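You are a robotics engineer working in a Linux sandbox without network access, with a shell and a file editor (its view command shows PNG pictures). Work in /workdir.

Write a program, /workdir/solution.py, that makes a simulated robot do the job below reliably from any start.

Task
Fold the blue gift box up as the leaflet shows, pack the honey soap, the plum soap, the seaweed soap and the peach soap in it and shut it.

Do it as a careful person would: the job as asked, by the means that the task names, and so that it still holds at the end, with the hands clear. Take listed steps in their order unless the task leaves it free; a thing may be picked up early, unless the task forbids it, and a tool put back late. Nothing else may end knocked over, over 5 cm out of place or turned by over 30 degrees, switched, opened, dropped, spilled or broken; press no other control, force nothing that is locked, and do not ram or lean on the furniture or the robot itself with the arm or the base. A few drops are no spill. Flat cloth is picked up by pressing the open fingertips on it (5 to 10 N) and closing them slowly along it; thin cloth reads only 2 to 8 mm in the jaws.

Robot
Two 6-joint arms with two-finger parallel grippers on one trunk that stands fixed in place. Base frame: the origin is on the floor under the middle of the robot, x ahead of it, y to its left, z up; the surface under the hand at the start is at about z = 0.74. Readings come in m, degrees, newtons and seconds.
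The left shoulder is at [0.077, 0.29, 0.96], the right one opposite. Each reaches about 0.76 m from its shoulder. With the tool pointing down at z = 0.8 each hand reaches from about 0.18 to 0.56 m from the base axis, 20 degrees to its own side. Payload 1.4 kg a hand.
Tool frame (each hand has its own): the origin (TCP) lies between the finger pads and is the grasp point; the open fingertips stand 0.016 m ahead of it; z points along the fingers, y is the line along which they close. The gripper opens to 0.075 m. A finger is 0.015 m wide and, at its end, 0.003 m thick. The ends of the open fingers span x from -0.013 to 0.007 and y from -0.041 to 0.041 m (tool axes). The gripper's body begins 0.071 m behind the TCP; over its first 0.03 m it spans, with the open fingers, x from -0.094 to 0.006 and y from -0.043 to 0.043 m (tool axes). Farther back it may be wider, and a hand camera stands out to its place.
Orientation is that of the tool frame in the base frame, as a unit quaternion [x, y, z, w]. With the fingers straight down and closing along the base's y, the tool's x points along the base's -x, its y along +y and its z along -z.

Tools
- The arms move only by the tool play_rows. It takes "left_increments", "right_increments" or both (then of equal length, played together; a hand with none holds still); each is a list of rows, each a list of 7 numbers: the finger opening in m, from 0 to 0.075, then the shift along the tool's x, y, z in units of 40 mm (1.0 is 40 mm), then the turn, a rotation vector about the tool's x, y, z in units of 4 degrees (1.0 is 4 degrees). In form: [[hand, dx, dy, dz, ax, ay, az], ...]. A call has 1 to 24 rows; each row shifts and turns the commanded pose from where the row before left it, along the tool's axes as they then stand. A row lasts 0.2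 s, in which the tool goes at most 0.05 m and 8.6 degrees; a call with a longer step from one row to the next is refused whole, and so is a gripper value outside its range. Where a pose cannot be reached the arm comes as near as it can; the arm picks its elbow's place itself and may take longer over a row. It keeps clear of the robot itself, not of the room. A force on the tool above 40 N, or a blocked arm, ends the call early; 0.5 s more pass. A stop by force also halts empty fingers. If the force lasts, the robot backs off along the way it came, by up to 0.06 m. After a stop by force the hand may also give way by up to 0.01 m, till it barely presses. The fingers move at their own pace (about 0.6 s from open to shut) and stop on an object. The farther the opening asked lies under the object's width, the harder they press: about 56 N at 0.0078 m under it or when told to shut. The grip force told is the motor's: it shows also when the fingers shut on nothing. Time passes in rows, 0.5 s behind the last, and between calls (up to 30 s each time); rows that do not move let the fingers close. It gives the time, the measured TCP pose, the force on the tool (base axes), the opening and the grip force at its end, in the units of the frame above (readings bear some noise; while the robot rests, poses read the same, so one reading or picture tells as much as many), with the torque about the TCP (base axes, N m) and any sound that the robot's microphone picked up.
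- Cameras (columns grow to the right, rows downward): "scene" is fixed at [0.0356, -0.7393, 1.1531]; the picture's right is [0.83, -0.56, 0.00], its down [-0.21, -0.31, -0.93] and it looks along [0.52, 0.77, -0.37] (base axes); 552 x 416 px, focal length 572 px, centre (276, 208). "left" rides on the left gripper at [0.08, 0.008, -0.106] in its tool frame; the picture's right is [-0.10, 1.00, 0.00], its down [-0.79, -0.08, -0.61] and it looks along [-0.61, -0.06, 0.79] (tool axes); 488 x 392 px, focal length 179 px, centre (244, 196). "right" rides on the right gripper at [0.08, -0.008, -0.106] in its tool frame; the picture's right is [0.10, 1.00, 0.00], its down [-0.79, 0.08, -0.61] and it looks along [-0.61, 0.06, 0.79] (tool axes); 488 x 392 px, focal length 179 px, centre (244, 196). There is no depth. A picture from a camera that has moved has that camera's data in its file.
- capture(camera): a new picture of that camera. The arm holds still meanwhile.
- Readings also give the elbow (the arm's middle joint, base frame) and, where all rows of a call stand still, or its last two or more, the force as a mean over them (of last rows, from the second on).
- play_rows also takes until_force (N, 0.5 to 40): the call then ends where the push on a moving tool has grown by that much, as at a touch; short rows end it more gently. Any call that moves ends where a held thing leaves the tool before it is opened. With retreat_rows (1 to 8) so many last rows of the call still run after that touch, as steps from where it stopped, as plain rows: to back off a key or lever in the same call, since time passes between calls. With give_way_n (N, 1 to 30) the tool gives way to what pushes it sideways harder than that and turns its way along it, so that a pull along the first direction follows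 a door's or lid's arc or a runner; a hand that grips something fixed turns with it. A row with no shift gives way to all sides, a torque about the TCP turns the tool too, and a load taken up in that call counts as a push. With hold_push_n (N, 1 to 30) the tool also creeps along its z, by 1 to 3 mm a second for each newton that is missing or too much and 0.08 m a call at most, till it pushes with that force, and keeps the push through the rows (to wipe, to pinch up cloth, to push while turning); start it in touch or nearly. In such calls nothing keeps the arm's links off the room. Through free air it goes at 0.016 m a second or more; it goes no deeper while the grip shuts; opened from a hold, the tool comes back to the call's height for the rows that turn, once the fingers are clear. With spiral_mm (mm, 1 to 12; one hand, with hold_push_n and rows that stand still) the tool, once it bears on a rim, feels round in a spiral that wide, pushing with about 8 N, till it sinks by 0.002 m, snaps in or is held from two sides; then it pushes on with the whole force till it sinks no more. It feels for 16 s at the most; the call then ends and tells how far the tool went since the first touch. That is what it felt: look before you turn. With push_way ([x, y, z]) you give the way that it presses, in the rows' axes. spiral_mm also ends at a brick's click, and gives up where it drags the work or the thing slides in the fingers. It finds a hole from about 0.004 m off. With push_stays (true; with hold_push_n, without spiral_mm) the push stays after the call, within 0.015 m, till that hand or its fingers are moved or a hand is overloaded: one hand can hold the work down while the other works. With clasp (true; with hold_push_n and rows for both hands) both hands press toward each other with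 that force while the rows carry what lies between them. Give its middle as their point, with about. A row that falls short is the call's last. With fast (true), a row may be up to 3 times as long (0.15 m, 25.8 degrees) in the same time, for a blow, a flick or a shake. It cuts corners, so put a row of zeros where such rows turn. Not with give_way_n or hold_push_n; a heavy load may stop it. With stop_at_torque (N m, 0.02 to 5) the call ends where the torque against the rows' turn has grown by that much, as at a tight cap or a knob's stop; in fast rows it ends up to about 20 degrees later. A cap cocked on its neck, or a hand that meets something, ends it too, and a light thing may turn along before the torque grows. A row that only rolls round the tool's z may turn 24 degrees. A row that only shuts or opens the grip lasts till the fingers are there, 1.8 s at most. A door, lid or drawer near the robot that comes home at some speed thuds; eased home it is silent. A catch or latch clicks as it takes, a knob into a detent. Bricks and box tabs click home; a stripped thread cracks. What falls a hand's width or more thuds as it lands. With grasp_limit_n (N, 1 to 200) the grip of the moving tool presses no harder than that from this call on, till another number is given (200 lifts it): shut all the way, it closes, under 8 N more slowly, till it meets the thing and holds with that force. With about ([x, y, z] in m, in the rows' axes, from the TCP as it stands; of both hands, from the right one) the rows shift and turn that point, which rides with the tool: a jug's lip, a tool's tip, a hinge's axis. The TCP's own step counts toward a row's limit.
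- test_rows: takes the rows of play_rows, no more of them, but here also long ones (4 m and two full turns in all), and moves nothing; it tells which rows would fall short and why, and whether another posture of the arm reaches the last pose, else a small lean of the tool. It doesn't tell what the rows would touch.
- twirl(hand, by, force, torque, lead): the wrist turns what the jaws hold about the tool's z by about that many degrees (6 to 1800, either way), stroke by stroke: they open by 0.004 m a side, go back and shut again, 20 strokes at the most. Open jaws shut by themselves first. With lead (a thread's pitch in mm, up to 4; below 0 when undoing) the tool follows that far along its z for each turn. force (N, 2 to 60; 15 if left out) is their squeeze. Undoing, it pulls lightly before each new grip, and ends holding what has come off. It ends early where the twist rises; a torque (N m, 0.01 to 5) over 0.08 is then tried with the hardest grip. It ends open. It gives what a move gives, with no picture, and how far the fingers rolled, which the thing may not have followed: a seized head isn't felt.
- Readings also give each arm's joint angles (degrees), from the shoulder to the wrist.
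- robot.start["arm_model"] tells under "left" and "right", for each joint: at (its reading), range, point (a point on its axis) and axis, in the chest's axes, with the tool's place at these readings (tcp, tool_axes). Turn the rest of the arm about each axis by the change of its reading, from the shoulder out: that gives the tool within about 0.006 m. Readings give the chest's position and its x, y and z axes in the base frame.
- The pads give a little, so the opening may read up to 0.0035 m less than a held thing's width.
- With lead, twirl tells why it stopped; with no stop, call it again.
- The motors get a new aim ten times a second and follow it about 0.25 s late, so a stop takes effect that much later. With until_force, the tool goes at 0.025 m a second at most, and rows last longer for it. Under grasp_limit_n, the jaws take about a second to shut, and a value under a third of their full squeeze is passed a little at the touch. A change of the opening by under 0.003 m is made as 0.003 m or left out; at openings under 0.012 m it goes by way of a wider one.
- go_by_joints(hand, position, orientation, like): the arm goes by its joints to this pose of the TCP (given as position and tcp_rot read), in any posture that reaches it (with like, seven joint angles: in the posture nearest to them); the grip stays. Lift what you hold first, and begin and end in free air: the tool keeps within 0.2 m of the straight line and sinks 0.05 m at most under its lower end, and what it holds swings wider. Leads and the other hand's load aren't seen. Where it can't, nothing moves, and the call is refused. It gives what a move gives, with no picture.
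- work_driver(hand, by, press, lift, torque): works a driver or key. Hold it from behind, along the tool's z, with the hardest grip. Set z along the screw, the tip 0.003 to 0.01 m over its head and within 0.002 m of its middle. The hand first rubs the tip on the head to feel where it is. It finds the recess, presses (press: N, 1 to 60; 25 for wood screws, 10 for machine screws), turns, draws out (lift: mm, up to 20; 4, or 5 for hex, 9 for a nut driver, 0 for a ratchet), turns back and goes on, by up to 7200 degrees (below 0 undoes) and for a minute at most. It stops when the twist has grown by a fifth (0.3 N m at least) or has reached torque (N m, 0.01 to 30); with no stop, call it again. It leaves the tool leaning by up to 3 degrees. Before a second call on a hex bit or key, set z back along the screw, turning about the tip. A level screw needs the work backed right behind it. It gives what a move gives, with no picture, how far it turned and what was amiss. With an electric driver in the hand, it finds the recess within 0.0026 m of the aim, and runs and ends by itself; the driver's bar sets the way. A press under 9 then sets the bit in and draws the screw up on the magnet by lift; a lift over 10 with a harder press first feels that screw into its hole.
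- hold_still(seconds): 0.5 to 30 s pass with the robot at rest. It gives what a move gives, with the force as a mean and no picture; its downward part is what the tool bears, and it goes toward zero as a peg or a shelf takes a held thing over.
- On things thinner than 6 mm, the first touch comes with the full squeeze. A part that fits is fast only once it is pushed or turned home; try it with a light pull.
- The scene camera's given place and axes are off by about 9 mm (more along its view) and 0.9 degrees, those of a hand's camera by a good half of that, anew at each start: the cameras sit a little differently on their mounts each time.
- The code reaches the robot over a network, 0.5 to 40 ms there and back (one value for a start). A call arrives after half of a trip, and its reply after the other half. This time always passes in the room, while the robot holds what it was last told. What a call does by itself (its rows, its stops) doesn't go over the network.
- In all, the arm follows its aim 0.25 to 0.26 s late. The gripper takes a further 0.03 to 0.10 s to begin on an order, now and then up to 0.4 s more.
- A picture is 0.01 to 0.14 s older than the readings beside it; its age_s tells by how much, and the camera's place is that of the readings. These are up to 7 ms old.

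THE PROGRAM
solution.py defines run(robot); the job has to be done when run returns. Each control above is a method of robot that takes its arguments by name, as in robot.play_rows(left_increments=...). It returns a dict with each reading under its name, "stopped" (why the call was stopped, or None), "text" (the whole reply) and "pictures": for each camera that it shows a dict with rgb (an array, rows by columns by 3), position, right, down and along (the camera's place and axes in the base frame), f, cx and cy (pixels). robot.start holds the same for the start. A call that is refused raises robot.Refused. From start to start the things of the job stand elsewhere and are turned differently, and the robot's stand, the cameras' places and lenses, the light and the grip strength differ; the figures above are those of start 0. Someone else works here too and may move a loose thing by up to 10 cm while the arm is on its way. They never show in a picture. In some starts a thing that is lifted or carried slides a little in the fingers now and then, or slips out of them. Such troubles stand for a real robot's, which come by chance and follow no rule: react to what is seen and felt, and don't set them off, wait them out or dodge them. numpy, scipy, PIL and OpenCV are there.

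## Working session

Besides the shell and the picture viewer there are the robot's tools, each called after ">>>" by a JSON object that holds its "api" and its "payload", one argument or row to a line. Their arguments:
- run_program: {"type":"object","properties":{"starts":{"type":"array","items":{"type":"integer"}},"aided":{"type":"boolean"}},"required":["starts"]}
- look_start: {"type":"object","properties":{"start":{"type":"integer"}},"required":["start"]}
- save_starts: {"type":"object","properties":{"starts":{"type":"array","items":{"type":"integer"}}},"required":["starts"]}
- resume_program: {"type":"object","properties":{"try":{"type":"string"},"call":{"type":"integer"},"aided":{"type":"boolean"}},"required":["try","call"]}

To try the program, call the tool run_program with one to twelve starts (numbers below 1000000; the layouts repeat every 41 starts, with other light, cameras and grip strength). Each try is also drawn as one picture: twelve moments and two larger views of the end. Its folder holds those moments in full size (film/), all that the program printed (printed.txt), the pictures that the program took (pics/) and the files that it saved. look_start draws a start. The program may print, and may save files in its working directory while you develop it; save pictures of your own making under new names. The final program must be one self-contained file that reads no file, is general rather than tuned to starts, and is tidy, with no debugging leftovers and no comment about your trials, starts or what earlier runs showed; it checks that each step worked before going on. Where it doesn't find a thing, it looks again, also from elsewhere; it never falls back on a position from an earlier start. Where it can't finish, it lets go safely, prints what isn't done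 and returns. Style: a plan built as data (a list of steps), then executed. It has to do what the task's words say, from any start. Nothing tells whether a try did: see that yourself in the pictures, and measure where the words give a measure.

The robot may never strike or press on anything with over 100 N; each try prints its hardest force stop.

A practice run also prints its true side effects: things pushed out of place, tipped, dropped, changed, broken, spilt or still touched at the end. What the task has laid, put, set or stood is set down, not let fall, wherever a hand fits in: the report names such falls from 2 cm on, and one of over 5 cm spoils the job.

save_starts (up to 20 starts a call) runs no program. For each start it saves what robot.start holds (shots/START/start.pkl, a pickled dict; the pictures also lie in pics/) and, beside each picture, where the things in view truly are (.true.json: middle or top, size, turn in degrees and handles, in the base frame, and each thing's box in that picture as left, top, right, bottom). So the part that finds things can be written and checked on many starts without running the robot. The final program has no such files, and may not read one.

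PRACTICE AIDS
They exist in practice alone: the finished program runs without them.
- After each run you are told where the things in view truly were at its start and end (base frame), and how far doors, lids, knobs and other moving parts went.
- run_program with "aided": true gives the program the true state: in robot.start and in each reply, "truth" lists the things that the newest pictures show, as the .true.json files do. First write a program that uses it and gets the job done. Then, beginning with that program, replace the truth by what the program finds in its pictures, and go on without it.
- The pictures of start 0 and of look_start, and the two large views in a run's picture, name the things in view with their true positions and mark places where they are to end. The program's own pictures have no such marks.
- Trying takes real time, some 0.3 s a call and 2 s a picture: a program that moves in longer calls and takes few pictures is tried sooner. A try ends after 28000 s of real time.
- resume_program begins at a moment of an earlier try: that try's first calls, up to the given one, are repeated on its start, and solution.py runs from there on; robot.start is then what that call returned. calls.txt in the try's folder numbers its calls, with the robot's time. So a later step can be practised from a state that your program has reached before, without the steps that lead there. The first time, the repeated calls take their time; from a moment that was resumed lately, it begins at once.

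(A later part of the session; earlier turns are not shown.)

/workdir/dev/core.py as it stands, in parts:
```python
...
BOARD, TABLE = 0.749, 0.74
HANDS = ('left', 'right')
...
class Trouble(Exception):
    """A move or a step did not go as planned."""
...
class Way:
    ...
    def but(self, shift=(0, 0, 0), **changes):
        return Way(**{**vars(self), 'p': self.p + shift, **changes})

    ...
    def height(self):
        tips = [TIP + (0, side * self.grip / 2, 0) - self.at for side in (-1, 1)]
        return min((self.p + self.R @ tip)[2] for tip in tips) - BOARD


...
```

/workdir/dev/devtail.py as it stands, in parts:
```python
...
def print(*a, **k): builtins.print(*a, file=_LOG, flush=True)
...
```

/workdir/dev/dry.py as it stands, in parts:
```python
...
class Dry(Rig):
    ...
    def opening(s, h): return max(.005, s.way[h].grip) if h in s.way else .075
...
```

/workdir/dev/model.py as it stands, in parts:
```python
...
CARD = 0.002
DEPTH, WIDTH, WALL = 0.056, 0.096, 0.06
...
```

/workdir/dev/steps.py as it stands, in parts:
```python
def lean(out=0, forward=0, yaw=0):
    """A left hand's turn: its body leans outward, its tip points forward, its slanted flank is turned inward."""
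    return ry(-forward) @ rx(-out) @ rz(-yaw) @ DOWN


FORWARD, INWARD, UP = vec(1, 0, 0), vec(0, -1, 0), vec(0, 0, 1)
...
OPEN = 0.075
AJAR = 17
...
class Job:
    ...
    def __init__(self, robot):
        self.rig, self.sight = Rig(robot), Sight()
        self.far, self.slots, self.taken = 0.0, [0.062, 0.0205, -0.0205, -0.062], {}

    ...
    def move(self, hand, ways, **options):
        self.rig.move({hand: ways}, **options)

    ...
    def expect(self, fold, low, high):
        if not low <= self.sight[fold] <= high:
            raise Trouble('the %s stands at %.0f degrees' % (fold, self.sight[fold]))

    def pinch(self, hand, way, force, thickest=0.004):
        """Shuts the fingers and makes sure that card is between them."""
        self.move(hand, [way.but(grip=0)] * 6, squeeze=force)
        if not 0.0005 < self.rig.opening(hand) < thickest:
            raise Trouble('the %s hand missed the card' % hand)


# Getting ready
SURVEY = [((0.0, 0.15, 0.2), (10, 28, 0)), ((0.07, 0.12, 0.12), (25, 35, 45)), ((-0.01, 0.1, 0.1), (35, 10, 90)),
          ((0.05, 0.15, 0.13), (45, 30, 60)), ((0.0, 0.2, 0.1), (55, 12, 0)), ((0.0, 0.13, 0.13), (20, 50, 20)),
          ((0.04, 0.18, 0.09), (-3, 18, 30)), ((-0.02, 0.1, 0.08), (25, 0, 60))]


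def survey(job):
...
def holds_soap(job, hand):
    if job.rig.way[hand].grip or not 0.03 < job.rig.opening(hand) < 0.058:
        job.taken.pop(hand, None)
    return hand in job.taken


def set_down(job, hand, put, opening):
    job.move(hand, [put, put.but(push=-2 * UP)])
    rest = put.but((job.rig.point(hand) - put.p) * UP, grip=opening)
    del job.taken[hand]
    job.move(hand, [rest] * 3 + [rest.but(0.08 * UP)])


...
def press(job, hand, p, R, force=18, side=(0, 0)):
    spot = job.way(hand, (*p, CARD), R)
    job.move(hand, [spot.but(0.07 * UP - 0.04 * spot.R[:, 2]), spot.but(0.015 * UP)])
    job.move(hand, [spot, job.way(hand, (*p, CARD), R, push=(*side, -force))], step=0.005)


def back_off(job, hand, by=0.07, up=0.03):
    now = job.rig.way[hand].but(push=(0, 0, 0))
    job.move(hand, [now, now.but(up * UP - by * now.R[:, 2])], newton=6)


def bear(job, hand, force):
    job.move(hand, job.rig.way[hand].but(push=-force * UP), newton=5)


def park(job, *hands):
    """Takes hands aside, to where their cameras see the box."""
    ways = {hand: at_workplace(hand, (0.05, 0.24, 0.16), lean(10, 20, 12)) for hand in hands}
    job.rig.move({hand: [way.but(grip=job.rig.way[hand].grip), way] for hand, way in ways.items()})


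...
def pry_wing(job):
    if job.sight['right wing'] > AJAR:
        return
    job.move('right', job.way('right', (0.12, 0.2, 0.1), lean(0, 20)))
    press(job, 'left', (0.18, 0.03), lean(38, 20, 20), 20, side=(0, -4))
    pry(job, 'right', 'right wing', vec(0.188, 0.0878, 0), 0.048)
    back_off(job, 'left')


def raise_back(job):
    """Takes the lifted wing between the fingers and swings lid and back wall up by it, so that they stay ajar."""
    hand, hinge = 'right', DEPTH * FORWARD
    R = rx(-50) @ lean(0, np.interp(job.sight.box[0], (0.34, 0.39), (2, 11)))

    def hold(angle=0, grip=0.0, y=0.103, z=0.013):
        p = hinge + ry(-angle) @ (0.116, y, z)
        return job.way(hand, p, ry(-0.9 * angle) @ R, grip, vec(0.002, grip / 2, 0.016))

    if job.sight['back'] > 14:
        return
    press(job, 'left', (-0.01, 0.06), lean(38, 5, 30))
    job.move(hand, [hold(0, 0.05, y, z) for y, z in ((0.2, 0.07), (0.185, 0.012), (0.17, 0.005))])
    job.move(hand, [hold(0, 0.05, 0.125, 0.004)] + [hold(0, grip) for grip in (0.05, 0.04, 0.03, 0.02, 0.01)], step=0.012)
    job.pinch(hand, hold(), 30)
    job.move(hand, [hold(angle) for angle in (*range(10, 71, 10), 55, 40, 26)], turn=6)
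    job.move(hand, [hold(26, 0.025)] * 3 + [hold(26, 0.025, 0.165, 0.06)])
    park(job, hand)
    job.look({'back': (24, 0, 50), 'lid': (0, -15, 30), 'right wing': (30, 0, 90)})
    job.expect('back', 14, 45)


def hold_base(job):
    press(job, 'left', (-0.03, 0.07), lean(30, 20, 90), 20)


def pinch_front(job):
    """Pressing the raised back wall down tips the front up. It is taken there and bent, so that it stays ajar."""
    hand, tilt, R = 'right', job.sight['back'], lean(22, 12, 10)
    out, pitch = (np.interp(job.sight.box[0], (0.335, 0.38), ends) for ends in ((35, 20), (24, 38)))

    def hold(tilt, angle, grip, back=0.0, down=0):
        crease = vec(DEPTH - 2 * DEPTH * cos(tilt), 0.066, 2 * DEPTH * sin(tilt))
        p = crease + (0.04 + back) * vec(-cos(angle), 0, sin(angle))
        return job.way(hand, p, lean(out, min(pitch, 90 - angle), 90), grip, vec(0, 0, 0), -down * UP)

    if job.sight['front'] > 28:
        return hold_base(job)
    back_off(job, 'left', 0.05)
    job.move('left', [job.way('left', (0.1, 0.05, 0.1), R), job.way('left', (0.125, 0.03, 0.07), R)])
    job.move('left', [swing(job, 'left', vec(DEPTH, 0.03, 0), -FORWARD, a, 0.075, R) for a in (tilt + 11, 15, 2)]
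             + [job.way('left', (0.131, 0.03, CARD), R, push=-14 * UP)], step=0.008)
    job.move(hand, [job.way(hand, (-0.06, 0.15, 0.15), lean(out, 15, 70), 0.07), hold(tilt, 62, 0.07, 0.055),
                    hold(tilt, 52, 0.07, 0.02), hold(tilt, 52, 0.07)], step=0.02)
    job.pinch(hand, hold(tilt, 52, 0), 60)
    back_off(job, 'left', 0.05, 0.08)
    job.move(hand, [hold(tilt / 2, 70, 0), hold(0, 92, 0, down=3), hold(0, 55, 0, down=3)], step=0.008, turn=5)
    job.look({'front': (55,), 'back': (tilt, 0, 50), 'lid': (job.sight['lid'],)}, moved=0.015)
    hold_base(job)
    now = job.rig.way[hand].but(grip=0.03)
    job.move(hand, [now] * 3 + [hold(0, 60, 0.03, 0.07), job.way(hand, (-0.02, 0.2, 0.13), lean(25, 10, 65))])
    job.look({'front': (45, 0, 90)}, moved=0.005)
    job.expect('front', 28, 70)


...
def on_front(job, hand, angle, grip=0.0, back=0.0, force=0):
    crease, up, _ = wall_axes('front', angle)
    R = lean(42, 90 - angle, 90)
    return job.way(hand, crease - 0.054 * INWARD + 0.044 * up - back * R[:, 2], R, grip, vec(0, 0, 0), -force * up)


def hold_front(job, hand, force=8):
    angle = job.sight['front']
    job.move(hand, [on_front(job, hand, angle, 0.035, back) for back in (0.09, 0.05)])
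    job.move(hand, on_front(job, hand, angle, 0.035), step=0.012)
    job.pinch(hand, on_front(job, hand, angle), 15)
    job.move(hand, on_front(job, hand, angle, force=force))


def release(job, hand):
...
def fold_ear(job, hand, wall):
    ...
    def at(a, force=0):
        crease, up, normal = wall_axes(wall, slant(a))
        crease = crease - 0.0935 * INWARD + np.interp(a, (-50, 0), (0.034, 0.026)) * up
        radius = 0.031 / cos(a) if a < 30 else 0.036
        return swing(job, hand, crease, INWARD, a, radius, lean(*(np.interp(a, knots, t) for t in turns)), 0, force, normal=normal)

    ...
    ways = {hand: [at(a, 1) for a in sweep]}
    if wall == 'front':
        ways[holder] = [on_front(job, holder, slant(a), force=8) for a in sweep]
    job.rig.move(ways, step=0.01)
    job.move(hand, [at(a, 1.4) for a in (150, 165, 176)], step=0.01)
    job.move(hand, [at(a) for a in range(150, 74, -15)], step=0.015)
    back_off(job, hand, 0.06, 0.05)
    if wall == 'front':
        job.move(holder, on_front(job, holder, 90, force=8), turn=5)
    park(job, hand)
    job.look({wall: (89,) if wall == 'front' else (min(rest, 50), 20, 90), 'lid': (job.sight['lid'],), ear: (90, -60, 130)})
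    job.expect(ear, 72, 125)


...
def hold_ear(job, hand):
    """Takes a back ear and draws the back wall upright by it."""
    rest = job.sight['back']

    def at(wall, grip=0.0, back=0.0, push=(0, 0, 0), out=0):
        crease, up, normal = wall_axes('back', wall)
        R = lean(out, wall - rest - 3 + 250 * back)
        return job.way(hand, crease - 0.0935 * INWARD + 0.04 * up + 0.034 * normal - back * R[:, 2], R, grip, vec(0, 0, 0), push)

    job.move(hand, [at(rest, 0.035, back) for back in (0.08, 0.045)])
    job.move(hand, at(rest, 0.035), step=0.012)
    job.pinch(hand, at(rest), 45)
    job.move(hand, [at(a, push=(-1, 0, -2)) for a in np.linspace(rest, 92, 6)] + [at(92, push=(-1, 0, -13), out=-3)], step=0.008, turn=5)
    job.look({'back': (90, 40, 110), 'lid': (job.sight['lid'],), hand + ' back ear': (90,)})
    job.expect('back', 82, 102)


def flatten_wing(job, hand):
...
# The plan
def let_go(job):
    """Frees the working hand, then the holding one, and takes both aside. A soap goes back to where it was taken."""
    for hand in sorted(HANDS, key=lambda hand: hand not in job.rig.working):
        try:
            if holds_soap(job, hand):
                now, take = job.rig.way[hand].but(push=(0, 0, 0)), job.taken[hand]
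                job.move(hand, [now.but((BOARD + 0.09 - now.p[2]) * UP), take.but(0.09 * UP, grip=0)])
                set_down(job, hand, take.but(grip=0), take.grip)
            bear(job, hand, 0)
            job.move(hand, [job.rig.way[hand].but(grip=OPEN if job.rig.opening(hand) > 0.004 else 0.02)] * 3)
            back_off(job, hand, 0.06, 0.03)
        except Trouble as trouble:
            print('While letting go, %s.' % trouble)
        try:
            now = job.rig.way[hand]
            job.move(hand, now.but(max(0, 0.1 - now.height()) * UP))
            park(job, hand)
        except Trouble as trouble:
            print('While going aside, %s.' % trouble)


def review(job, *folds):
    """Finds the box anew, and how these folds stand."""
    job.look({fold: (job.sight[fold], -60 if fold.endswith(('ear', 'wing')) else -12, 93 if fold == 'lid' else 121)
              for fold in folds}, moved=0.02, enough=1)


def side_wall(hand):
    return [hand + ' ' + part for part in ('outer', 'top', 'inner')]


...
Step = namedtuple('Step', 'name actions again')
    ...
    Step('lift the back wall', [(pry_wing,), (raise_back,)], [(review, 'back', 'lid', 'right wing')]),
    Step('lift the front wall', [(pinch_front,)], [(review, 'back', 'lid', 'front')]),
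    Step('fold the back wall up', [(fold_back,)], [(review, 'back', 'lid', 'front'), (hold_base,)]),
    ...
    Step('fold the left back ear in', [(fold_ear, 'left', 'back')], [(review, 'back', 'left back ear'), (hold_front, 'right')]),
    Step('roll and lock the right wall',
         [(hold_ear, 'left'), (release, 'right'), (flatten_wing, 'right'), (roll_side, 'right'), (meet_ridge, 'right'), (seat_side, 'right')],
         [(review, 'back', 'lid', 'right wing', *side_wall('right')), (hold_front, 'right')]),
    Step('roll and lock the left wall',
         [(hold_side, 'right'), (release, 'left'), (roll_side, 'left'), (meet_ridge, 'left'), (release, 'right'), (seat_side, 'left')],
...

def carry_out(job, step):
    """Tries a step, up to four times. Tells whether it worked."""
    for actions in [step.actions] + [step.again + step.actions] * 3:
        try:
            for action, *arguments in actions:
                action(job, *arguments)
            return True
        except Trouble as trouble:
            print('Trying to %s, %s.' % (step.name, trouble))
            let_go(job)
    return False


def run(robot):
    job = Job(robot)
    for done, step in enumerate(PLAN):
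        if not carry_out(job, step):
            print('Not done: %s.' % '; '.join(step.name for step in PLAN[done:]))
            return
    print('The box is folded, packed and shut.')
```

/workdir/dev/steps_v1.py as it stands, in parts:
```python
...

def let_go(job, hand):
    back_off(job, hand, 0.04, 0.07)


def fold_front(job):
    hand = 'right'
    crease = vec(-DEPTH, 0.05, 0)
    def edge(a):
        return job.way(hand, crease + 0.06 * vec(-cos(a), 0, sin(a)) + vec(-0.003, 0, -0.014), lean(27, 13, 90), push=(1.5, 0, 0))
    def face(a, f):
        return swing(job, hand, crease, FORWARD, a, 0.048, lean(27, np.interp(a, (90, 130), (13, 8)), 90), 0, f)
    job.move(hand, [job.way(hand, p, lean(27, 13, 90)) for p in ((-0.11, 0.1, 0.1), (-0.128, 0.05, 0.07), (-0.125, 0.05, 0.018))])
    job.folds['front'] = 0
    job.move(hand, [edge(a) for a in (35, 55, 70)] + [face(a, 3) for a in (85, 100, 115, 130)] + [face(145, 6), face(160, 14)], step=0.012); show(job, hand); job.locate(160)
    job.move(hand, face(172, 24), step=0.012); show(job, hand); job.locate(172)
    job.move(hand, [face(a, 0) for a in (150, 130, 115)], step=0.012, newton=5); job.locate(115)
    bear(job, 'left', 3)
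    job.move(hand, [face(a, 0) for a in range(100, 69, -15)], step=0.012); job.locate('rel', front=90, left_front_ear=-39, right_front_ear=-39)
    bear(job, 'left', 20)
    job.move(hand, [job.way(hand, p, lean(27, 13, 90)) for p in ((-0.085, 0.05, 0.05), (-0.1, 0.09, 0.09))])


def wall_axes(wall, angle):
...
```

```bash
cd /workdir && cp dev/steps.py dev/steps_v3.py && python - <<'E'
s=open('dev/steps.py').read()
def rep(a,b,n=1):
    global s
    assert s.count(a)==n,(a,s.count(a))
    s=s.replace(a,b)
rep("""self.far, self.slots, self.taken = 0.0, [0.062, 0.0205, -0.0205, -0.062], {}""",
    """self.far, self.slots, self.taken, self.holds = 0.0, [0.062, 0.0205, -0.0205, -0.062], {}, {}""")
rep("""            raise Trouble('the %s hand missed the card' % hand)
""","""            raise Trouble('the %s hand missed the card' % hand)

    def keep_hold(self, hand):
        \"\"\"Notes that this hand keeps the half-folded box from tipping, till it backs off.\"\"\"
        self.holds[hand] = self.rig.way[hand], self.rig.opening(hand)

    def holding(self, hand):
        return hand in self.holds and self.rig.opening(hand) > self.holds[hand][1] - 0.0008
""")
rep("""    spot = job.way(hand, (*p, CARD), R)
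    job.move(hand, [spot.but(0.07""","""    if job.holding(hand):
        back_off(job, hand)
    spot = job.way(hand, (*p, CARD), R)
    job.move(hand, [spot.but(0.07""")
rep("""    now = job.rig.way[hand].but(push=(0, 0, 0))
    job.move(hand, [now, now.but(up * UP""","""    now = job.rig.way[hand].but(push=(0, 0, 0))
    job.holds.pop(hand, None)
    job.move(hand, [now, now.but(up * UP""")
rep("""    hand, hinge = 'right', DEPTH * FORWARD
""","""    hand, hinge, rest = 'right', DEPTH * FORWARD, job.sight['back'] * (job.sight['back'] > 5)
""")
rep("""    def hold(angle=0, grip=0.0, y=0.103""","""    def hold(angle, grip=0.0, y=0.103""")
rep("""    if job.sight['back'] > 14:
        return
    press(job, 'left', (-0.01, 0.06), lean(38, 5, 30))
    job.move(hand, [hold(0, 0.05, y, z) for y, z in ((0.2, 0.07), (0.185, 0.012), (0.17, 0.005))])
    job.move(hand, [hold(0, 0.05, 0.125, 0.004)] + [hold(0, grip) for grip in (0.05, 0.04, 0.03, 0.02, 0.01)], step=0.012)
    job.pinch(hand, hold(), 30)
""","""    if rest > 14:
        return
    press(job, 'left', (-0.01, 0.06), lean(38, 5, 30))
    job.keep_hold('left')
    job.move(hand, [hold(rest, 0.05, y, z) for y, z in ((0.2, 0.07), (0.185, 0.012), (0.17, 0.005))])
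    job.move(hand, [hold(rest, 0.05, 0.125, 0.004)] + [hold(rest, grip) for grip in (0.05, 0.04, 0.03, 0.02, 0.01)], step=0.012)
    job.pinch(hand, hold(rest), 30)
""")
rep("""    if job.sight['right wing'] > AJAR:
        return
""","""    if job.sight['right wing'] > AJAR or job.sight['back'] > 14:
        return
""")
rep("""    press(job, 'left', (-0.03, 0.07), lean(30, 20, 90), 20)
""","""    press(job, 'left', (-0.03, 0.07), lean(30, 20, 90), 20)
    job.keep_hold('left')
""")
rep("""def hold_base(job):
""","""def hold_base(job):
    if job.holding('left'):
        return
""")
rep("""        return hold_base(job)
""","""        return
""")
rep("""    angle = job.sight['front']
    job.move(hand, [on_front(job, hand, angle, 0.035, back)""","""    if job.holding(hand):
        return
    angle = job.sight['front']
    job.move(hand, [on_front(job, hand, angle, 0.035, back)""")
rep("""    job.move(hand, on_front(job, hand, angle, force=force))
""","""    job.move(hand, on_front(job, hand, angle, force=force))
    job.keep_hold(hand)
""")
rep("""        job.move(holder, on_front(job, holder, 90, force=8), turn=5)
""","""        job.move(holder, on_front(job, holder, 90, force=8), turn=5)
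        job.keep_hold(holder)
""")
rep("""    job.move(hand, [at(rest, 0.035, back) for back in (0.08, 0.045)])
""","""    if job.holding(hand):
        return
    job.move(hand, [at(rest, 0.035, back) for back in (0.08, 0.045)])
""")
rep("""    job.expect('back', 82, 102)
""","""    job.expect('back', 82, 102)
    job.keep_hold(hand)
""")
a=s.index('def let_go(job):'); b=s.index('def review(')
s=s[:a]+'''def let_go(job, hand):
    """Frees a hand and takes it aside. A soap goes back to where it was taken."""
    try:
        if holds_soap(job, hand):
            now, take = job.rig.way[hand].but(push=(0, 0, 0)), job.taken[hand]
            job.move(hand, [now.but((BOARD + 0.09 - now.p[2]) * UP), take.but(0.09 * UP, grip=0)])
            set_down(job, hand, take.but(grip=0), take.grip)
        bear(job, hand, 0)
        job.move(hand, [job.rig.way[hand].but(grip=OPEN if job.rig.opening(hand) > 0.004 else 0.02)] * 3)
        back_off(job, hand, 0.06, 0.03)
    except Trouble as trouble:
        print('While letting go, %s.' % trouble)
    job.holds.pop(hand, None)
    try:
        now = job.rig.way[hand]
        job.move(hand, now.but(max(0, 0.1 - now.height()) * UP))
        park(job, hand)
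    except Trouble as trouble:
        print('While going aside, %s.' % trouble)


'''+s[b:]
rep('''    """Finds the box anew, and how these folds stand."""
''','''    """Renews the hold on the box, and finds anew where it is and how these folds stand."""
    for hand, (way, _) in job.holds.items():
        job.move(hand, way, step=0.008, turn=5)
''')
rep("""    Step('lift the front wall', [(pinch_front,)], [(review, 'back', 'lid', 'front')]),""",
    """    Step('lift the front wall', [(pinch_front,)], [(hold_base,), (review, 'back', 'lid', 'front')]),""")
a=s.index("    Step('roll and lock the right wall',"); b=s.index("    Step('roll and lock the left wall',")
s=s[:a]+"""    Step('draw the back wall upright', [(hold_ear, 'left'), (release, 'right'), (flatten_wing, 'right')],
         [(review, 'back', 'lid', 'right wing')]),
    Step('roll and lock the right wall', [(roll_side, 'right'), (meet_ridge, 'right'), (seat_side, 'right')],
         [(review, 'back', 'lid', *side_wall('right')), (hold_ear, 'left')]),
"""+s[b:]
a=s.index('def carry_out('); b=s.index('def run(')
s=s[:a]+'''def carry_out(job, step):
    """Tries a step, up to four times. Tells whether it worked. Between the tries, a hand that holds the box stays."""
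    for left, actions in zip((3, 2, 1, 0), [step.actions] + [step.again + step.actions] * 3):
        try:
            for action, *arguments in actions:
                action(job, *arguments)
            return True
        except Trouble as trouble:
            print('Trying to %s, %s.' % (step.name, trouble))
        for hand in sorted(HANDS, key=lambda hand: (job.holding(hand), hand not in job.rig.working)):
            if not (left and job.holding(hand)):
                let_go(job, hand)
    return False


'''+s[b:]
s=s.replace("for left, actions in zip","for spare, actions in zip").replace("if not (left and job.holding","if not (spare and job.holding")
open('dev/steps.py','w').write(s)
E
python dev/mk.py force=7,8,13,18,19,23,28,46
```

```text
(no output)
```

>>> {"api": "run_program", "payload": {
  "starts": [19,20,22,24],
  "aided": true
}}

```text
start 19: the program ran to its end; ended at 1083 s after 684 calls; force stops 0; side effects: none; picture: runs/099_start19/film.png
truly, at the start (base frame, m): blue gift box middle [0.444, 0.04, 0.75], turned -90.0 degrees; honey soap middle [0.366, 0.344, 0.758], turned 147.0 degrees; blue gift box inside top [0.448, 0.04, 0.751], turned -90.0 degrees; plum soap middle [0.62, -0.285, 0.758], turned -64.0 degrees; seaweed soap middle [0.523, 0.3, 0.758], turned -129.0 degrees; peach soap middle [0.419, -0.265, 0.758], turned 68.0 degrees; blue gift box right front ear middle [0.36, -0.078, 0.75], turned to -0.0 degrees (shut 90.0, open 0.0); blue gift box right outer wall middle [0.444, -0.086, 0.75], turned to 0.0 degrees (shut 90.0, open 0.0); blue gift box right wall top middle [0.444, -0.118, 0.75], turned to -0.0 degrees (shut 90.0, open 0.0); blue gift box front wall middle [0.358, 0.04, 0.75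], turned to 0.0 degrees (shut 90.0, open 0.0); blue gift box right inner wall middle [0.444, -0.15, 0.75], turned to -0.0 degrees (shut 90.0, open 0.0); blue gift box right back ear middle [0.528, -0.078, 0.75], turned to 0.0 degrees (shut 90.0, open 0.0); blue gift box back wall middle [0.53, 0.04, 0.75], turned to -0.0 degrees (shut 90.0, open 0.0); blue gift box left front ear middle [0.36, 0.158, 0.75], turned to -0.0 degrees (shut 90.0, open 0.0); gift box work board middle [0.528, 0.04, 0.744], turned -90.0 degrees; blue gift box left outer wall middle [0.444, 0.166, 0.75], turned to 0.0 degrees (shut 90.0, open 0.0)
truly, at the end (base frame, m): blue gift box right wall top middle [0.389, -0.092, 0.81], turned to 90.3 degrees (shut 90.0, open 0.0); blue gift box left wall top middle [0.377, 0.095, 0.81], turned to 87.8 degrees (shut 90.0, open 0.0); blue gift box right outer wall middle [0.389, -0.094, 0.78], turned to 89.6 degrees (shut 90.0, open 0.0); blue gift box right lid wing middle [0.388, -0.085, 0.785], turned to 92.6 degrees (shut 90.0, open 0.0); blue gift box right inner wall middle [0.388, -0.089, 0.78], turned to 89.0 degrees (shut 90.0, open 0.0); blue gift box left outer wall middle [0.377, 0.097, 0.78], turned to 89.6 degrees (shut 90.0, open 0.0); blue gift box left inner wall middle [0.377, 0.092, 0.781], turned to 91.5 degrees (shut 90.0, open 0.0); blue gift box left lid wing middle [0.377, 0.088, 0.785], turned to 92.4 degrees (shut 90.0, open 0.0); blue gift box lid middle [0.383, 0.001, 0.808], turned to 91.5 degrees (shut 90.0, open 0.0); gift box work board middle [0.528, 0.04, 0.744], turned -90.0 degrees; blue gift box tuck flap middle [0.329, -0.002, 0.779], turned to 88.0 degrees (shut 90.0, open 0.0); blue gift box front wall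 middle [0.326, -0.002, 0.78], turned to 89.4 degrees (shut 90.0, open 0.0)
truly, parts that move: blue gift box right front ear turns from 90 (shut) to 0 (open) degrees: -0 at the start, -77.8 to 172 on the way, 89.5 at the end; blue gift box right outer wall turns from 90 (shut) to 0 (open) degrees: 0 at the start, 0 to 90.6 on the way, 89.6 at the end; blue gift box right wall top turns from 90 (shut) to 0 (open) degrees: -0 at the start, -0.4 to 91.2 on the way, 90.3 at the end; blue gift box front wall turns from 90 (shut) to 0 (open) degrees: 0 at the start, 0 to 165.4 on the way, 89.4 at the end; blue gift box right inner wall turns from 90 (shut) to 0 (open) degrees: -0 at the start, -0 to 133.1 on the way, 89 at the end; blue gift box right back ear turns from 90 (shut) to 0 (open) degrees: 0 at the start, -3.3 to 172 on the way, 89.5 at the end; blue gift box back wall turns from 90 (shut) to 0 (open) degrees: -0 at the start, -0 to 123.8 on the way, 90.7 at the end; blue gift box left front ear turns from 90 (shut) to 0 (open) degrees: -0 at the start, -77.8 to 172 on the way, 89.5 at the end

start 20: the program ran to its end; ended at 1083 s after 688 calls; force stops 1, the hardest at 40 N; side effects: none; picture: runs/099_start20/film.png
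truly, at the start (base frame, m): blue gift box middle [0.344, -0.01, 0.75], turned -90.0 degrees; honey soap middle [0.517, 0.261, 0.758], turned -45.0 degrees; blue gift box inside top [0.348, -0.01, 0.751], turned -90.0 degrees; plum soap middle [0.345, -0.397, 0.758], turned 32.0 degrees; seaweed soap middle [0.438, 0.378, 0.758], turned 14.0 degrees; peach soap middle [0.464, -0.374, 0.758], turned 101.0 degrees; blue gift box right inner wall middle [0.344, -0.2, 0.75], turned to -0.0 degrees (shut 90.0, open 0.0); blue gift box right wall top middle [0.344, -0.168, 0.75], turned to -0.0 degrees (shut 90.0, open 0.0); blue gift box left outer wall middle [0.344, 0.116, 0.75], turned to 0.0 degrees (shut 90.0, open 0.0); blue gift box left wall top middle [0.344, 0.148, 0.75], turned to -0.0 degrees (shut 90.0, open 0.0); blue gift box left front ear middle [0.26, 0.108, 0.75], turned to -0.0 degrees (shut 90.0, open 0.0); blue gift box right outer wall middle [0.344, -0.136, 0.75], turned to 0.0 degrees (shut 90.0, open 0.0); blue gift box left inner wall middle [0.344, 0.18, 0.75], turned to -0.0 degrees (shut 90.0, open 0.0); blue gift box right front ear middle [0.26, -0.128, 0.75], turned to -0.0 degrees (shut 90.0, open 0.0); blue gift box right back ear middle [0.428, -0.128, 0.75], turned to 0.0 degrees (shut 90.0, open 0.0); blue gift box left back ear middle [0.428, 0.108, 0.75], turned to 0.0 degrees (shut 90.0, open 0.0)
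truly, at the end (base frame, m): blue gift box left wall top middle [0.386, 0.089, 0.81], turned to 87.0 degrees (shut 90.0, open 0.0); blue gift box right wall top middle [0.382, -0.099, 0.81], turned to 92.8 degrees (shut 90.0, open 0.0); blue gift box left outer wall middle [0.386, 0.091, 0.78], turned to 89.6 degrees (shut 90.0, open 0.0); blue gift box right outer wall middle [0.381, -0.101, 0.78], turned to 89.6 degrees (shut 90.0, open 0.0); blue gift box left inner wall middle [0.386, 0.086, 0.781], turned to 92.3 degrees (shut 90.0, open 0.0); blue gift box left lid wing middle [0.386, 0.081, 0.785], turned to 94.0 degrees (shut 90.0, open 0.0); blue gift box right lid wing middle [0.382, -0.092, 0.785], turned to 92.5 degrees (shut 90.0, open 0.0); blue gift box right inner wall middle [0.382, -0.096, 0.78], turned to 86.6 degrees (shut 90.0, open 0.0); blue gift box lid middle [0.384, -0.005, 0.808], turned to 91.5 degrees (shut 90.0, open 0.0); blue gift box tuck flap middle [0.33, -0.004, 0.779], turned to 88.0 degrees (shut 90.0, open 0.0); blue gift box front wall middle [0.328, -0.004, 0.78], turned to 89.4 degrees (shut 90.0, open 0.0); gift box work board middle [0.428, -0.01, 0.744], turned -90.0 degrees; gift box leaflet middle [0.785, 0.005, 0.873], turned -88.0 degrees
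truly, parts that move: blue gift box right inner wall turns from 90 (shut) to 0 (open) degrees: -0 at the start, -0 to 133.7 on the way, 86.6 at the end; blue gift box right wall top turns from 90 (shut) to 0 (open) degrees: -0 at the start, -0.2 to 95.6 on the way, 92.8 at the end; blue gift box left outer wall turns from 90 (shut) to 0 (open) degrees: 0 at the start, 0 to 90.5 on the way, 89.6 at the end; blue gift box left wall top turns from 90 (shut) to 0 (open) degrees: -0 at the start, -0.3 to 88.3 on the way, 87 at the end; blue gift box left front ear turns from 90 (shut) to 0 (open) degrees: -0 at the start, -78.4 to 172 on the way, 89.5 at the end; blue gift box right outer wall turns from 90 (shut) to 0 (open) degrees: 0 at the start, 0 to 90.5 on the way, 89.6 at the end; blue gift box left inner wall turns from 90 (shut) to 0 (open) degrees: -0 at the start, -0 to 134.1 on the way, 92.3 at the end; blue gift box right front ear turns from 90 (shut) to 0 (open) degrees: -0 at the start, -78.4 to 172 on the way, 89.5 at the end

start 22: the program ran to its end; ended at 699 s after 435 calls; force stops 0; side effects: gift box is still touched; gift box right roll is still touched; picture: runs/099_start22/film.png
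truly, at the start (base frame, m): blue gift box middle [0.372, -0.006, 0.75], turned -131.0 degrees; honey soap middle [0.261, 0.189, 0.758], turned -130.0 degrees; blue gift box inside top [0.375, -0.009, 0.751], turned -131.0 degrees; plum soap middle [0.298, -0.335, 0.758], turned 73.0 degrees; seaweed soap middle [0.466, 0.386, 0.758], turned 32.0 degrees; peach soap middle [0.415, -0.368, 0.758], turned -169.0 degrees; blue gift box right wall top middle [0.267, -0.125, 0.75], turned to -0.0 degrees (shut 90.0, open 0.0); blue gift box right outer wall middle [0.288, -0.101, 0.75], turned to 0.0 degrees (shut 90.0, open 0.0); blue gift box right back ear middle [0.357, -0.151, 0.75], turned to 0.0 degrees (shut 90.0, open 0.0); blue gift box right inner wall middle [0.246, -0.149, 0.75], turned to -0.0 degrees (shut 90.0, open 0.0); blue gift box right front ear middle [0.23, -0.039, 0.75], turned to -0.0 degrees (shut 90.0, open 0.0); blue gift box front wall middle [0.307, 0.05, 0.75], turned to 0.0 degrees (shut 90.0, open 0.0); blue gift box left front ear middle [0.386, 0.138, 0.75], turned to -0.0 degrees (shut 90.0, open 0.0); blue gift box right lid wing middle [0.428, -0.203, 0.75], turned to 0.0 degrees (shut 90.0, open 0.0); blue gift box back wall middle [0.436, -0.063, 0.75], turned to -0.0 degrees (shut 90.0, open 0.0); blue gift box left outer wall middle [0.455, 0.088, 0.75], turned to 0.0 degrees (shut 90.0, open 0.0)
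truly, at the end (base frame, m): blue gift box middle [0.344, 0.015, 0.757], turned -84.0 degrees; honey soap middle [0.464, 0.287, 0.758], turned -159.0 degrees; blue gift box inside top [0.348, 0.016, 0.758], turned -84.0 degrees; plum soap middle [0.298, -0.336, 0.758], turned 73.0 degrees; seaweed soap middle [0.466, 0.385, 0.758], turned 32.0 degrees; peach soap middle [0.415, -0.369, 0.758], turned -169.0 degrees; blue gift box right inner wall middle [0.353, -0.077, 0.78], turned to 85.2 degrees (shut 90.0, open 0.0); blue gift box right back ear middle [0.385, -0.076, 0.778], turned to 89.5 degrees (shut 90.0, open 0.0); blue gift box right outer wall middle [0.354, -0.082, 0.78], turned to 89.5 degrees (shut 90.0, open 0.0); blue gift box right front ear middle [0.323, -0.083, 0.778], turned to 89.5 degrees (shut 90.0, open 0.0); gift box work board middle [0.431, -0.006, 0.744], turned -90.0 degrees; blue gift box back wall middle [0.4, 0.019, 0.787], turned to 89.8 degrees (shut 90.0, open 0.0); blue gift box front wall middle [0.289, 0.007, 0.787], turned to 91.2 degrees (shut 90.0, open 0.0); blue gift box right lid wing middle [0.43, -0.094, 0.862], turned to -10.9 degrees (shut 90.0, open 0.0); blue gift box left lid wing middle [0.404, 0.123, 0.88], turned to -1.1 degrees (shut 90.0, open 0.0); blue gift box lid middle [0.415, 0.014, 0.87], turned to -15.0 degrees (shut 90.0, open 0.0)
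truly, parts that move: blue gift box right wall top turns from 90 (shut) to 0 (open) degrees: -0 at the start, -0.3 to 96 on the way, 94.2 at the end; blue gift box right outer wall turns from 90 (shut) to 0 (open) degrees: 0 at the start, 0 to 90.5 on the way, 89.5 at the end; blue gift box right back ear turns from 90 (shut) to 0 (open) degrees: 0 at the start, -5.4 to 172 on the way, 89.5 at the end; blue gift box right inner wall turns from 90 (shut) to 0 (open) degrees: -0 at the start, -0 to 129.4 on the way, 85.2 at the end; blue gift box right front ear turns from 90 (shut) to 0 (open) degrees: -0 at the start, -78 to 172 on the way, 89.5 at the end; blue gift box front wall turns from 90 (shut) to 0 (open) degrees: 0 at the start, 0 to 165.4 on the way, 91.2 at the end; blue gift box left front ear turns from 90 (shut) to 0 (open) degrees: -0 at the start, -78 to 172 on the way, 66 at the end; blue gift box right lid wing turns from 90 (shut) to 0 (open) degrees: 0 at the start, -71.4 to 90.1 on the way, -10.9 at the end

start 24: the program ran to its end; ended at 713 s after 460 calls; force stops 0; side effects: gift box is still touched; picture: runs/099_start24/film.png
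truly, at the start (base frame, m): blue gift box middle [0.524, -0.014, 0.75], turned 123.0 degrees; honey soap middle [0.386, 0.278, 0.758], turned 123.0 degrees; blue gift box inside top [0.521, -0.016, 0.751], turned 123.0 degrees; plum soap middle [0.533, -0.289, 0.758], turned -158.0 degrees; seaweed soap middle [0.313, 0.306, 0.758], turned -55.0 degrees; peach soap middle [0.461, -0.408, 0.758], turned 64.0 degrees; blue gift box tuck flap middle [0.311, -0.15, 0.75], turned to 0.0 degrees (shut 90.0, open 0.0); blue gift box right back ear middle [0.389, 0.04, 0.75], turned to 0.0 degrees (shut 90.0, open 0.0); blue gift box lid middle [0.38, -0.106, 0.75], turned to 0.0 degrees (shut 90.0, open 0.0); blue gift box right lid wing middle [0.32, -0.015, 0.75], turned to 0.0 degrees (shut 90.0, open 0.0); blue gift box right inner wall middle [0.421, 0.146, 0.75], turned to -0.0 degrees (shut 90.0, open 0.0); blue gift box right wall top middle [0.438, 0.119, 0.75], turned to -0.0 degrees (shut 90.0, open 0.0); blue gift box right outer wall middle [0.456, 0.092, 0.75], turned to 0.0 degrees (shut 90.0, open 0.0); blue gift box left lid wing middle [0.438, -0.2, 0.75], turned to 0.0 degrees (shut 90.0, open 0.0); blue gift box back wall middle [0.452, -0.061, 0.75], turned to -0.0 degrees (shut 90.0, open 0.0); gift box work board middle [0.478, -0.06, 0.744], turned -90.0 degrees
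truly, at the end (base frame, m): blue gift box middle [0.369, 0.006, 0.75], turned -92.0 degrees; plum soap middle [0.392, -0.345, 0.758], turned -89.0 degrees; peach soap middle [0.461, -0.408, 0.758], turned 64.0 degrees; blue gift box right outer wall middle [0.366, -0.09, 0.78], turned to 89.6 degrees (shut 90.0, open 0.0); blue gift box right wall top middle [0.366, -0.088, 0.81], turned to 91.6 degrees (shut 90.0, open 0.0); blue gift box right front ear middle [0.334, -0.087, 0.78], turned to 89.5 degrees (shut 90.0, open 0.0); gift box work board middle [0.478, -0.06, 0.744], turned -90.0 degrees; blue gift box back wall middle [0.425, 0.004, 0.78], turned to 91.2 degrees (shut 90.0, open 0.0); blue gift box right lid wing middle [0.443, -0.105, 0.862], turned to -20.2 degrees (shut 90.0, open 0.0); blue gift box front wall middle [0.312, 0.007, 0.78], turned to 87.2 degrees (shut 90.0, open 0.0); blue gift box lid middle [0.438, 0.003, 0.863], turned to -16.3 degrees (shut 90.0, open 0.0); blue gift box left lid wing middle [0.442, 0.113, 0.864], turned to 0.1 degrees (shut 90.0, open 0.0); blue gift box left inner wall middle [0.375, 0.193, 0.763], turned to 25.2 degrees (shut 90.0, open 0.0); blue gift box left wall top middle [0.374, 0.164, 0.75], turned to -0.1 degrees (shut 90.0, open 0.0); blue gift box left outer wall middle [0.373, 0.132, 0.75], turned to 0.2 degrees (shut 90.0, open 0.0); blue gift box left front ear middle [0.338, 0.108, 0.78], turned to 71.6 degrees (shut 90.0, open 0.0)
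truly, parts that move: blue gift box tuck flap turns from 90 (shut) to 0 (open) degrees: 0 at the start, -1.3 to 0.1 on the way, -1.3 at the end; blue gift box right back ear turns from 90 (shut) to 0 (open) degrees: 0 at the start, -1.8 to 172 on the way, 93.3 at the end; blue gift box lid turns from 90 (shut) to 0 (open) degrees: 0 at the start, -22.9 to 0.1 on the way, -16.3 at the end; blue gift box right lid wing turns from 90 (shut) to 0 (open) degrees: 0 at the start, -64.4 to 84.6 on the way, -20.2 at the end; blue gift box right inner wall turns from 90 (shut) to 0 (open) degrees: -0 at the start, -0 to 131.5 on the way, 87.8 at the end; blue gift box right wall top turns from 90 (shut) to 0 (open) degrees: -0 at the start, -0.2 to 92.6 on the way, 91.6 at the end; blue gift box right outer wall turns from 90 (shut) to 0 (open) degrees: 0 at the start, 0 to 90.5 on the way, 89.6 at the end; blue gift box left lid wing turns from 90 (shut) to 0 (open) degrees: 0 at the start, 0 to 0.1 on the way, 0.1 at the end
```

```bash
cd /workdir && dev/S 099; for s in 22 24; do tail -32 runs/099_start$s/log.txt | cut -c1-170; done
```

```text
== 099_start19 3x3: 4:ri28 5:li21 6:rw40 7:B19,L5,rw40 6:B19,L5,rw39 8x2:F43 8:B16,L3,F42 9:B60,L-14,F42,rw39 11:F91,lfe-36,rfe-38,B60 13:F92,L-15,rfe93 12:F92,rfe94 13:F91,L-15,rfe98 14:B40,L-12,rbe98 17:F89,L-12,lfe92 18:B35,L-12,lbe88 18:B35,lbe88 18:B33,L-11,lbe97 19:B92,L-15,lbe94 19:B91,L-15,rw38 21:L-16,rw-17 22:ro90,rt16,ri108 22:B93,L-19,ro47,rt14,ri82 22:ro88,rt17,ri108 24:cc 27:lo91,lt17,li109 25:L-15,lo50,lt-15,li94 27:lo91,lt14,li107 30:cc 33:[-1,63,11],2.0,0 34:[,5,-61,11],-1.0,0 35:[-0,21,11],-1.0,0 36:[,1,-23,11],0.0,0 38x2:L-6,T-1 39:L-9,lw79 41x2:L-8,T3 42:L-13,rw98 43:L-6,T86 46:L36,T115 37:L16,T68,lw87,rw103 38x2:L-7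,T3 39:L-8,lw82 41x2:L-5,T-1 42:L-7,rw100 43:L-2,T85 46:L37,T114 47:L89,T110
    8:q0.69 9:leant 22:ri82/72 22:rt17/6 22:ri108/124 25:lt-15/1 25:li94/75 26:li92/75 27:li107/122 29:li107/134 39:lw79/89 42:rw98/88 37:rw103/88 38:rw103/88 38:rw98/88 39:lw82/92 41:rw98/88 47:T110/88 
    47:DONE all t1082 #684
== 099_start20 3x3: 4x2:ri25 5:li28 6x2:rw40 7:B21,L1,rw40 6:B21,L1,rw40 8x2:F42 8:B17,L2,F43 9:B60,L-15,F43,rw40 11:F91,lfe-38,rfe-36,B60 13:F90,L-14,rfe93 12:F89,rfe93 13:F89,L-14,rfe97 14:B41,L-14,rbe97 17:F89,L-13,lfe94 18:B33,L-12,lbe89 18:B33,lbe89 18:B32,L-12,lbe94 19:B92,L-15,lbe92 19:B92,L-15,rw38 21:L-16,rw-18 22:ro91,rt15,ri108 22:B91,L-16,ro50,rt-1,ri76 22:ro86,rt14,ri105 24:cc 27:lo91,lt15,li107 25:L-16,lo50,lt-14,li90 27:lo91,lt16,li109 30:cc 33:[-0,60,11],0.0,0 34:[,1,-61,11],-2.0,0 35:[-0,20,11],1.0,0 36:[-2,-21,11],-1.0,0 38x2:L-8,T-1 39:L-10,lw85 41x2:L-7,T1 42:L-10,rw94 43:L-7,T85 46:L34,T109 37:L15,T70,lw90,rw95 38x2:L-1,T-5 39:L4,lw92 41x2:L-4,T-1 42:L-6,rw97 43:L-2,T85 46:L33,T110 47:L88,T92
    8:q0.66 9:leant 22:ri105/124 22:rt14/3 27:li107/119 25:lt-14/1 25:li90/73 27:li109/124 29:li109/134 30:STOP 39:TILT5 
    47:DONE all t1083 #688
== 099_start22 3x6: 4:ri28 5:li20 6x2:rw44 7:B20,L2,rw44 6:B20,L2,rw44 8x2:F42 8:B18,L2,F44 9:B68,L-12,F42,rw44 10x4: 11:F89,lfe-39,rfe-37,B67 13:F89,L-12,rfe92 12:F89,rfe92 13:F87,L-12,rfe96 14:B47,L-11,rbe98 17:F90,L-10,lfe93 18:B45,L-10,lbe88 18:B45,lbe88 18:B45,L-10,lbe92 19:B92,L-13,lbe90 19:B92,L-13,rw55 21:L-16,rw-11 22:ro92,rt15,ri109 22:B90,L-14,ro51,rt-10,ri86 22:ro92,rt16,ri109 24:cc 22:B91,L-15,ro88,rt73,ri94 22:ro97,rt17,ri108
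    8:q0.65 9:leant 24:382 right hand out of reach, approached as far as the arm can: row 3 (row 3: the arm  24:383 left hand out of reach, approached as far as the arm can: row 1 (row 1: the arm w 
    24:FAILED Trouble('a move ended early: out of reach') [('seat_side', 1394), ('move', 754)] 
    24:END #386 rt=88 ro=90 rbe=90 ri=92 rfe=90 lfe=91 B=91 li=20 lbe=100 [[0.37, 0.008, 0.75], -94.0, 0] 22:rt17/87 22:ri108/92 22:lbe92/102 24:415 right hand out of reach, approached as far as the arm can: row 9 (row 9: the arm  
    24:FAILED Trouble('a move ended early: out of reach') [('seat_side', 1390), ('move', 754)] 
    24:END #418 rt=94 ro=90 ri=86 rfe=90 lfe=91 B=91 lbe=101 [[0.365, 0.011, 0.75], -97.0, 0] 24:421 right hand out of reach, approached as far as the arm can: row 2 (row 2: the arm  
    24:While letting go, a move ended early: out of reach. 24:422 right hand out of reach, approached as far as the arm can: row 1 (row 1: the arm  
    24:While going aside, a move ended early: out of reach. 22:423 left hand out of reach, approached as far as the arm can: row 4 (row 4: the arm w 
    22:FAILED Trouble('a move ended early: out of reach') [('review', 1648), ('move', 754)] 
    22:END #426 rt=94 ro=90 ri=85 rfe=90 F=90 lfe=91 B=91 lbe=101 [[0.365, 0.011, 0.75], -97.0, 0] 22:429 right hand out of reach, approached as far as the arm can: row 2 (row 2: the arm  
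    22:While letting go, a move ended early: out of reach. 22:430 right hand out of reach, approached as far as the arm can: row 1 (row 1: the arm  
    22:While going aside, a move ended early: out of reach. 22:433 left hand out of reach, approached as far as the arm can: row 2 (row 2: the arm w 
    22:GAVE UP roll and lock the right wall
== 099_start24 3x15: 4:ri24 5:li28 6:rw41 7:B23,L-1,rw40 6:B22,L-0,rw40 8x2:F43 8:B20,L2,F44 9:B60,L-15,F43,rw40 11:F91,lfe-35,rfe-37,B59 13:F92,L-16,rfe94 12:F92,rfe94 13:F91,L-16,rfe98 14:B41,L-14,rbe98 17:F88,L-13,lfe92 18:B37,L-12,lbe93 18:B37,lbe91 18:B37,L-12,lbe98 19:B91,L-15,lbe89 19:B92,L-15,rw41 21:L-16,rw-21 22:ro92,rt15,ri108 22:B93,L-18,ro50,rt-13,ri94 22:ro91,rt15,ri108 24:cc
    8:q0.70 9:leant 14:rbe98/88 22:ri94/70 22:rt-13/1 22:ri108/120 24:432 right hand out of reach, approached as far as the arm can: row 2 (row 2: the arm  
    24:FAILED Trouble('a move ended early: out of reach') [('seat_side', 1394), ('move', 754)] 
    24:END #435 T=-1 L=-16 rw=-20 ri=88 rt=93 ro=90 B=91 lbe=96 rfe=90 li=25 F=89 lfe=91 [[0.37, 0.008, 0.75], -93.0, 0] 24:leant 24:438 right hand out of reach, approached as far as the arm can: row 2 (row 2: the arm  
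    24:While letting go, a move ended early: out of reach. 24:439 right hand out of reach, approached as far as the arm can: row 1 (row 1: the arm  
    24:While going aside, a move ended early: out of reach. 22:440 left hand out of reach, approached as far as the arm can: row 1 (row 1: the arm w 
    22:FAILED Trouble('a move ended early: out of reach') [('review', 1648), ('move', 754)] 
    22:END #443 T=-1 L=-16 rw=-20 rt=92 ro=90 B=91 rfe=90 li=25 F=89 lfe=91 [[0.37, 0.006, 0.75], -92.0, 0] 22:446 right hand out of reach, approached as far as the arm can: row 2 (row 2: the arm  
    22:While letting go, a move ended early: out of reach. 22:447 right hand out of reach, approached as far as the arm can: row 1 (row 1: the arm  
    22:While going aside, a move ended early: out of reach. 22:448 left hand out of reach, approached as far as the arm can: row 1 (row 1: the arm w 
    22:END #451 L=-16 rw=-20 rt=92 ro=90 B=91 rfe=90 li=25 F=89 lfe=91 [[0.37, 0.006, 0.75], -92.0, 0] 22:454 right hand out of reach, approached as far as the arm can: row 2 (row 2: the arm  22:455 right hand out of reach, approached as far as the arm can: row 1 (row 1: the arm  22:leant 22:458 left hand out of reach, approached as far as the arm can: row 2 (row 2: the arm w 
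    22:GAVE UP roll and lock the right wall
  END #418 rt=94 ro=90 ri=86 rfe=90 lfe=91 B=91 lbe=101 [[0.365, 0.011, 0.75], -97.0, 0]
Trying to roll and lock the right wall, a move ended early: out of reach.
  m#419 bear:1045 r [  22 -102    6] e[0 0 0] F[0 0 0] g12.0/0.7 
  m#420 let_go:1632 r [  22 -102    6] e[ 2 25  1] F[-2 -4  4] g74.1/0.0 
   NOTE 421 right hand out of reach, approached as far as the arm can: row 2 (row 2: the arm would meet the robot's body; short by 0.029 m and 0.0 degrees)
  m#421 back_off:1041 r [ 21 -77   7] e[0 0 0] F[0 0 0] g74.1/0.0 
While letting go, a move ended early: out of reach.
   NOTE 422 right hand out of reach, approached as far as the arm can: row 1 (row 1: the arm would meet the robot's body; short by 0.024 m and 0.0 degrees)
  m#422 let_go:1639 r [ 21 -77   7] e[0 0 0] F[0 0 0] g74.1/0.0 
While going aside, a move ended early: out of reach.
STEP 22 +review back lid right outer right top right inner #422
   NOTE 423 left hand out of reach, approached as far as the arm can: row 4 (row 4: the arm would meet the robot's body; short by 0.011 m and 2.0 degrees)
  m#423 review:1648 l [27 88 18] e[0 0 0] F[0 0 0] g1.0/59.2 
FAILED Trouble('a move ended early: out of reach') [('review', 1648), ('move', 754)]
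  END #426 rt=94 ro=90 ri=85 rfe=90 F=90 lfe=91 B=91 lbe=101 [[0.365, 0.011, 0.75], -97.0, 0]
Trying to roll and lock the right wall, a move ended early: out of reach.
  m#427 bear:1045 r [ 21 -77   7] e[0 0 0] F[0 0 0] g74.1/0.0 
  m#428 let_go:1632 r [ 21 -77   7] e[0 0 0] F[0 0 0] g74.1/0.2 
   NOTE 429 right hand out of reach, approached as far as the arm can: row 2 (row 2: the arm would meet the robot's body; short by 0.029 m and 0.0 degrees)
  m#429 back_off:1041 r [ 21 -77   7] e[0 0 0] F[0 0 0] g74.1/0.1 
While letting go, a move ended early: out of reach.
   NOTE 430 right hand out of reach, approached as far as the arm can: row 1 (row 1: the arm would meet the robot's body; short by 0.022 m and 0.0 degrees)
  m#430 let_go:1639 r [ 21 -77   7] e[0 0 0] F[0 0 0] g74.0/0.0 
While going aside, a move ended early: out of reach.
  m#431 bear:1045 l [27 88 18] e[0 0 0] F[0 0 0] g1.2/58.8 
  m#432 let_go:1632 l [27 88 18] e[-18   8 -16] F[1 0 4] g20.2/0.1 
   NOTE 433 left hand out of reach, approached as far as the arm can: row 2 (row 2: the arm would meet the robot's body; short by 0.025 m and 0.0 degrees)
  m#433 back_off:1041 l [ 8 94  2] e[0 0 0] F[0 0 0] g20.2/0.0 
While letting go, a move ended early: out of reach.
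  m#434 let_go:1639 l [  8  94 101] e[-49  28 -46] F[ 5 -4 13] g20.2/0.0 
  m#435 park:1051 l [ 42 231 160] e[-25  15 -45] F[ 7 -5 14] g0.0/7.8 
GAVE UP roll and lock the right wall
  m#444 bear:1045 r [ 32 -98  12] e[0 0 0] F[0 0 0] g74.6/0.0 
  m#445 let_go:1632 r [ 32 -98  12] e[0 0 0] F[0 0 0] g74.6/0.0 
   NOTE 446 right hand out of reach, approached as far as the arm can: row 2 (row 2: the arm would meet the other arm; short by 0.028 m and 0.0 degrees)
  m#446 back_off:1041 r [ 32 -98  12] e[0 0 0] F[0 0 0] g74.6/0.1 
While letting go, a move ended early: out of reach.
   NOTE 447 right hand out of reach, approached as far as the arm can: row 1 (row 1: the arm would meet the other arm; short by 0.024 m and 0.0 degrees)
  m#447 let_go:1639 r [ 32 -98  12] e[0 0 0] F[0 0 0] g74.6/0.0 
While going aside, a move ended early: out of reach.
STEP 22 +review back lid right outer right top right inner #447
   NOTE 448 left hand out of reach, approached as far as the arm can: row 1 (row 1: the arm would meet the other arm; short by 0.015 m and 3.0 degrees)
  m#448 review:1648 l [31 87 22] e[0 0 0] F[0 0 0] g1.3/44.9 
FAILED Trouble('a move ended early: out of reach') [('review', 1648), ('move', 754)]
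  END #451 L=-16 rw=-20 rt=92 ro=90 B=91 rfe=90 li=25 F=89 lfe=91 [[0.37, 0.006, 0.75], -92.0, 0]
Trying to roll and lock the right wall, a move ended early: out of reach.
  m#452 bear:1045 r [ 32 -98  12] e[0 0 0] F[0 0 0] g74.6/0.1 
  m#453 let_go:1632 r [ 32 -98  12] e[0 0 0] F[0 0 0] g74.6/0.0 
   NOTE 454 right hand out of reach, approached as far as the arm can: row 2 (row 2: the arm would meet the other arm; short by 0.028 m and 0.0 degrees)
  m#454 back_off:1041 r [ 32 -98  12] e[0 0 0] F[0 0 0] g74.6/0.1 
While letting go, a move ended early: out of reach.
   NOTE 455 right hand out of reach, approached as far as the arm can: row 1 (row 1: the arm would meet the other arm; short by 0.023 m and 0.0 degrees)
  m#455 let_go:1639 r [ 32 -98  12] e[0 0 0] F[0 0 0] g74.6/0.0 
While going aside, a move ended early: out of reach.
  m#456 bear:1045 l [31 87 22] e[0 0 0] F[0 0 0] g1.3/44.9 
   NOTE 457 the left forearm leant on something, up to 18 N
  m#457 let_go:1632 l [31 87 22] e[ -9   4 -12] F[-1  0  4] g20.2/0.0 
   NOTE 458 left hand out of reach, approached as far as the arm can: row 2 (row 2: the arm would meet the other arm; short by 0.027 m and 0.0 degrees)
  m#458 back_off:1041 l [22 91 10] e[0 0 0] F[0 0 0] g20.2/0.1 
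While letting go, a move ended early: out of reach.
   NOTE 459 the left forearm leant on something, up to 6 N
  m#459 let_go:1639 l [ 22  91 100] e[-30  20 -41] F[ 0 -2 11] g20.2/0.0 
  m#460 park:1051 l [ 44 236 160] e[-13   7 -31] F[ 3 -3 10] g0.0/29.3 
GAVE UP roll and lock the right wall
```

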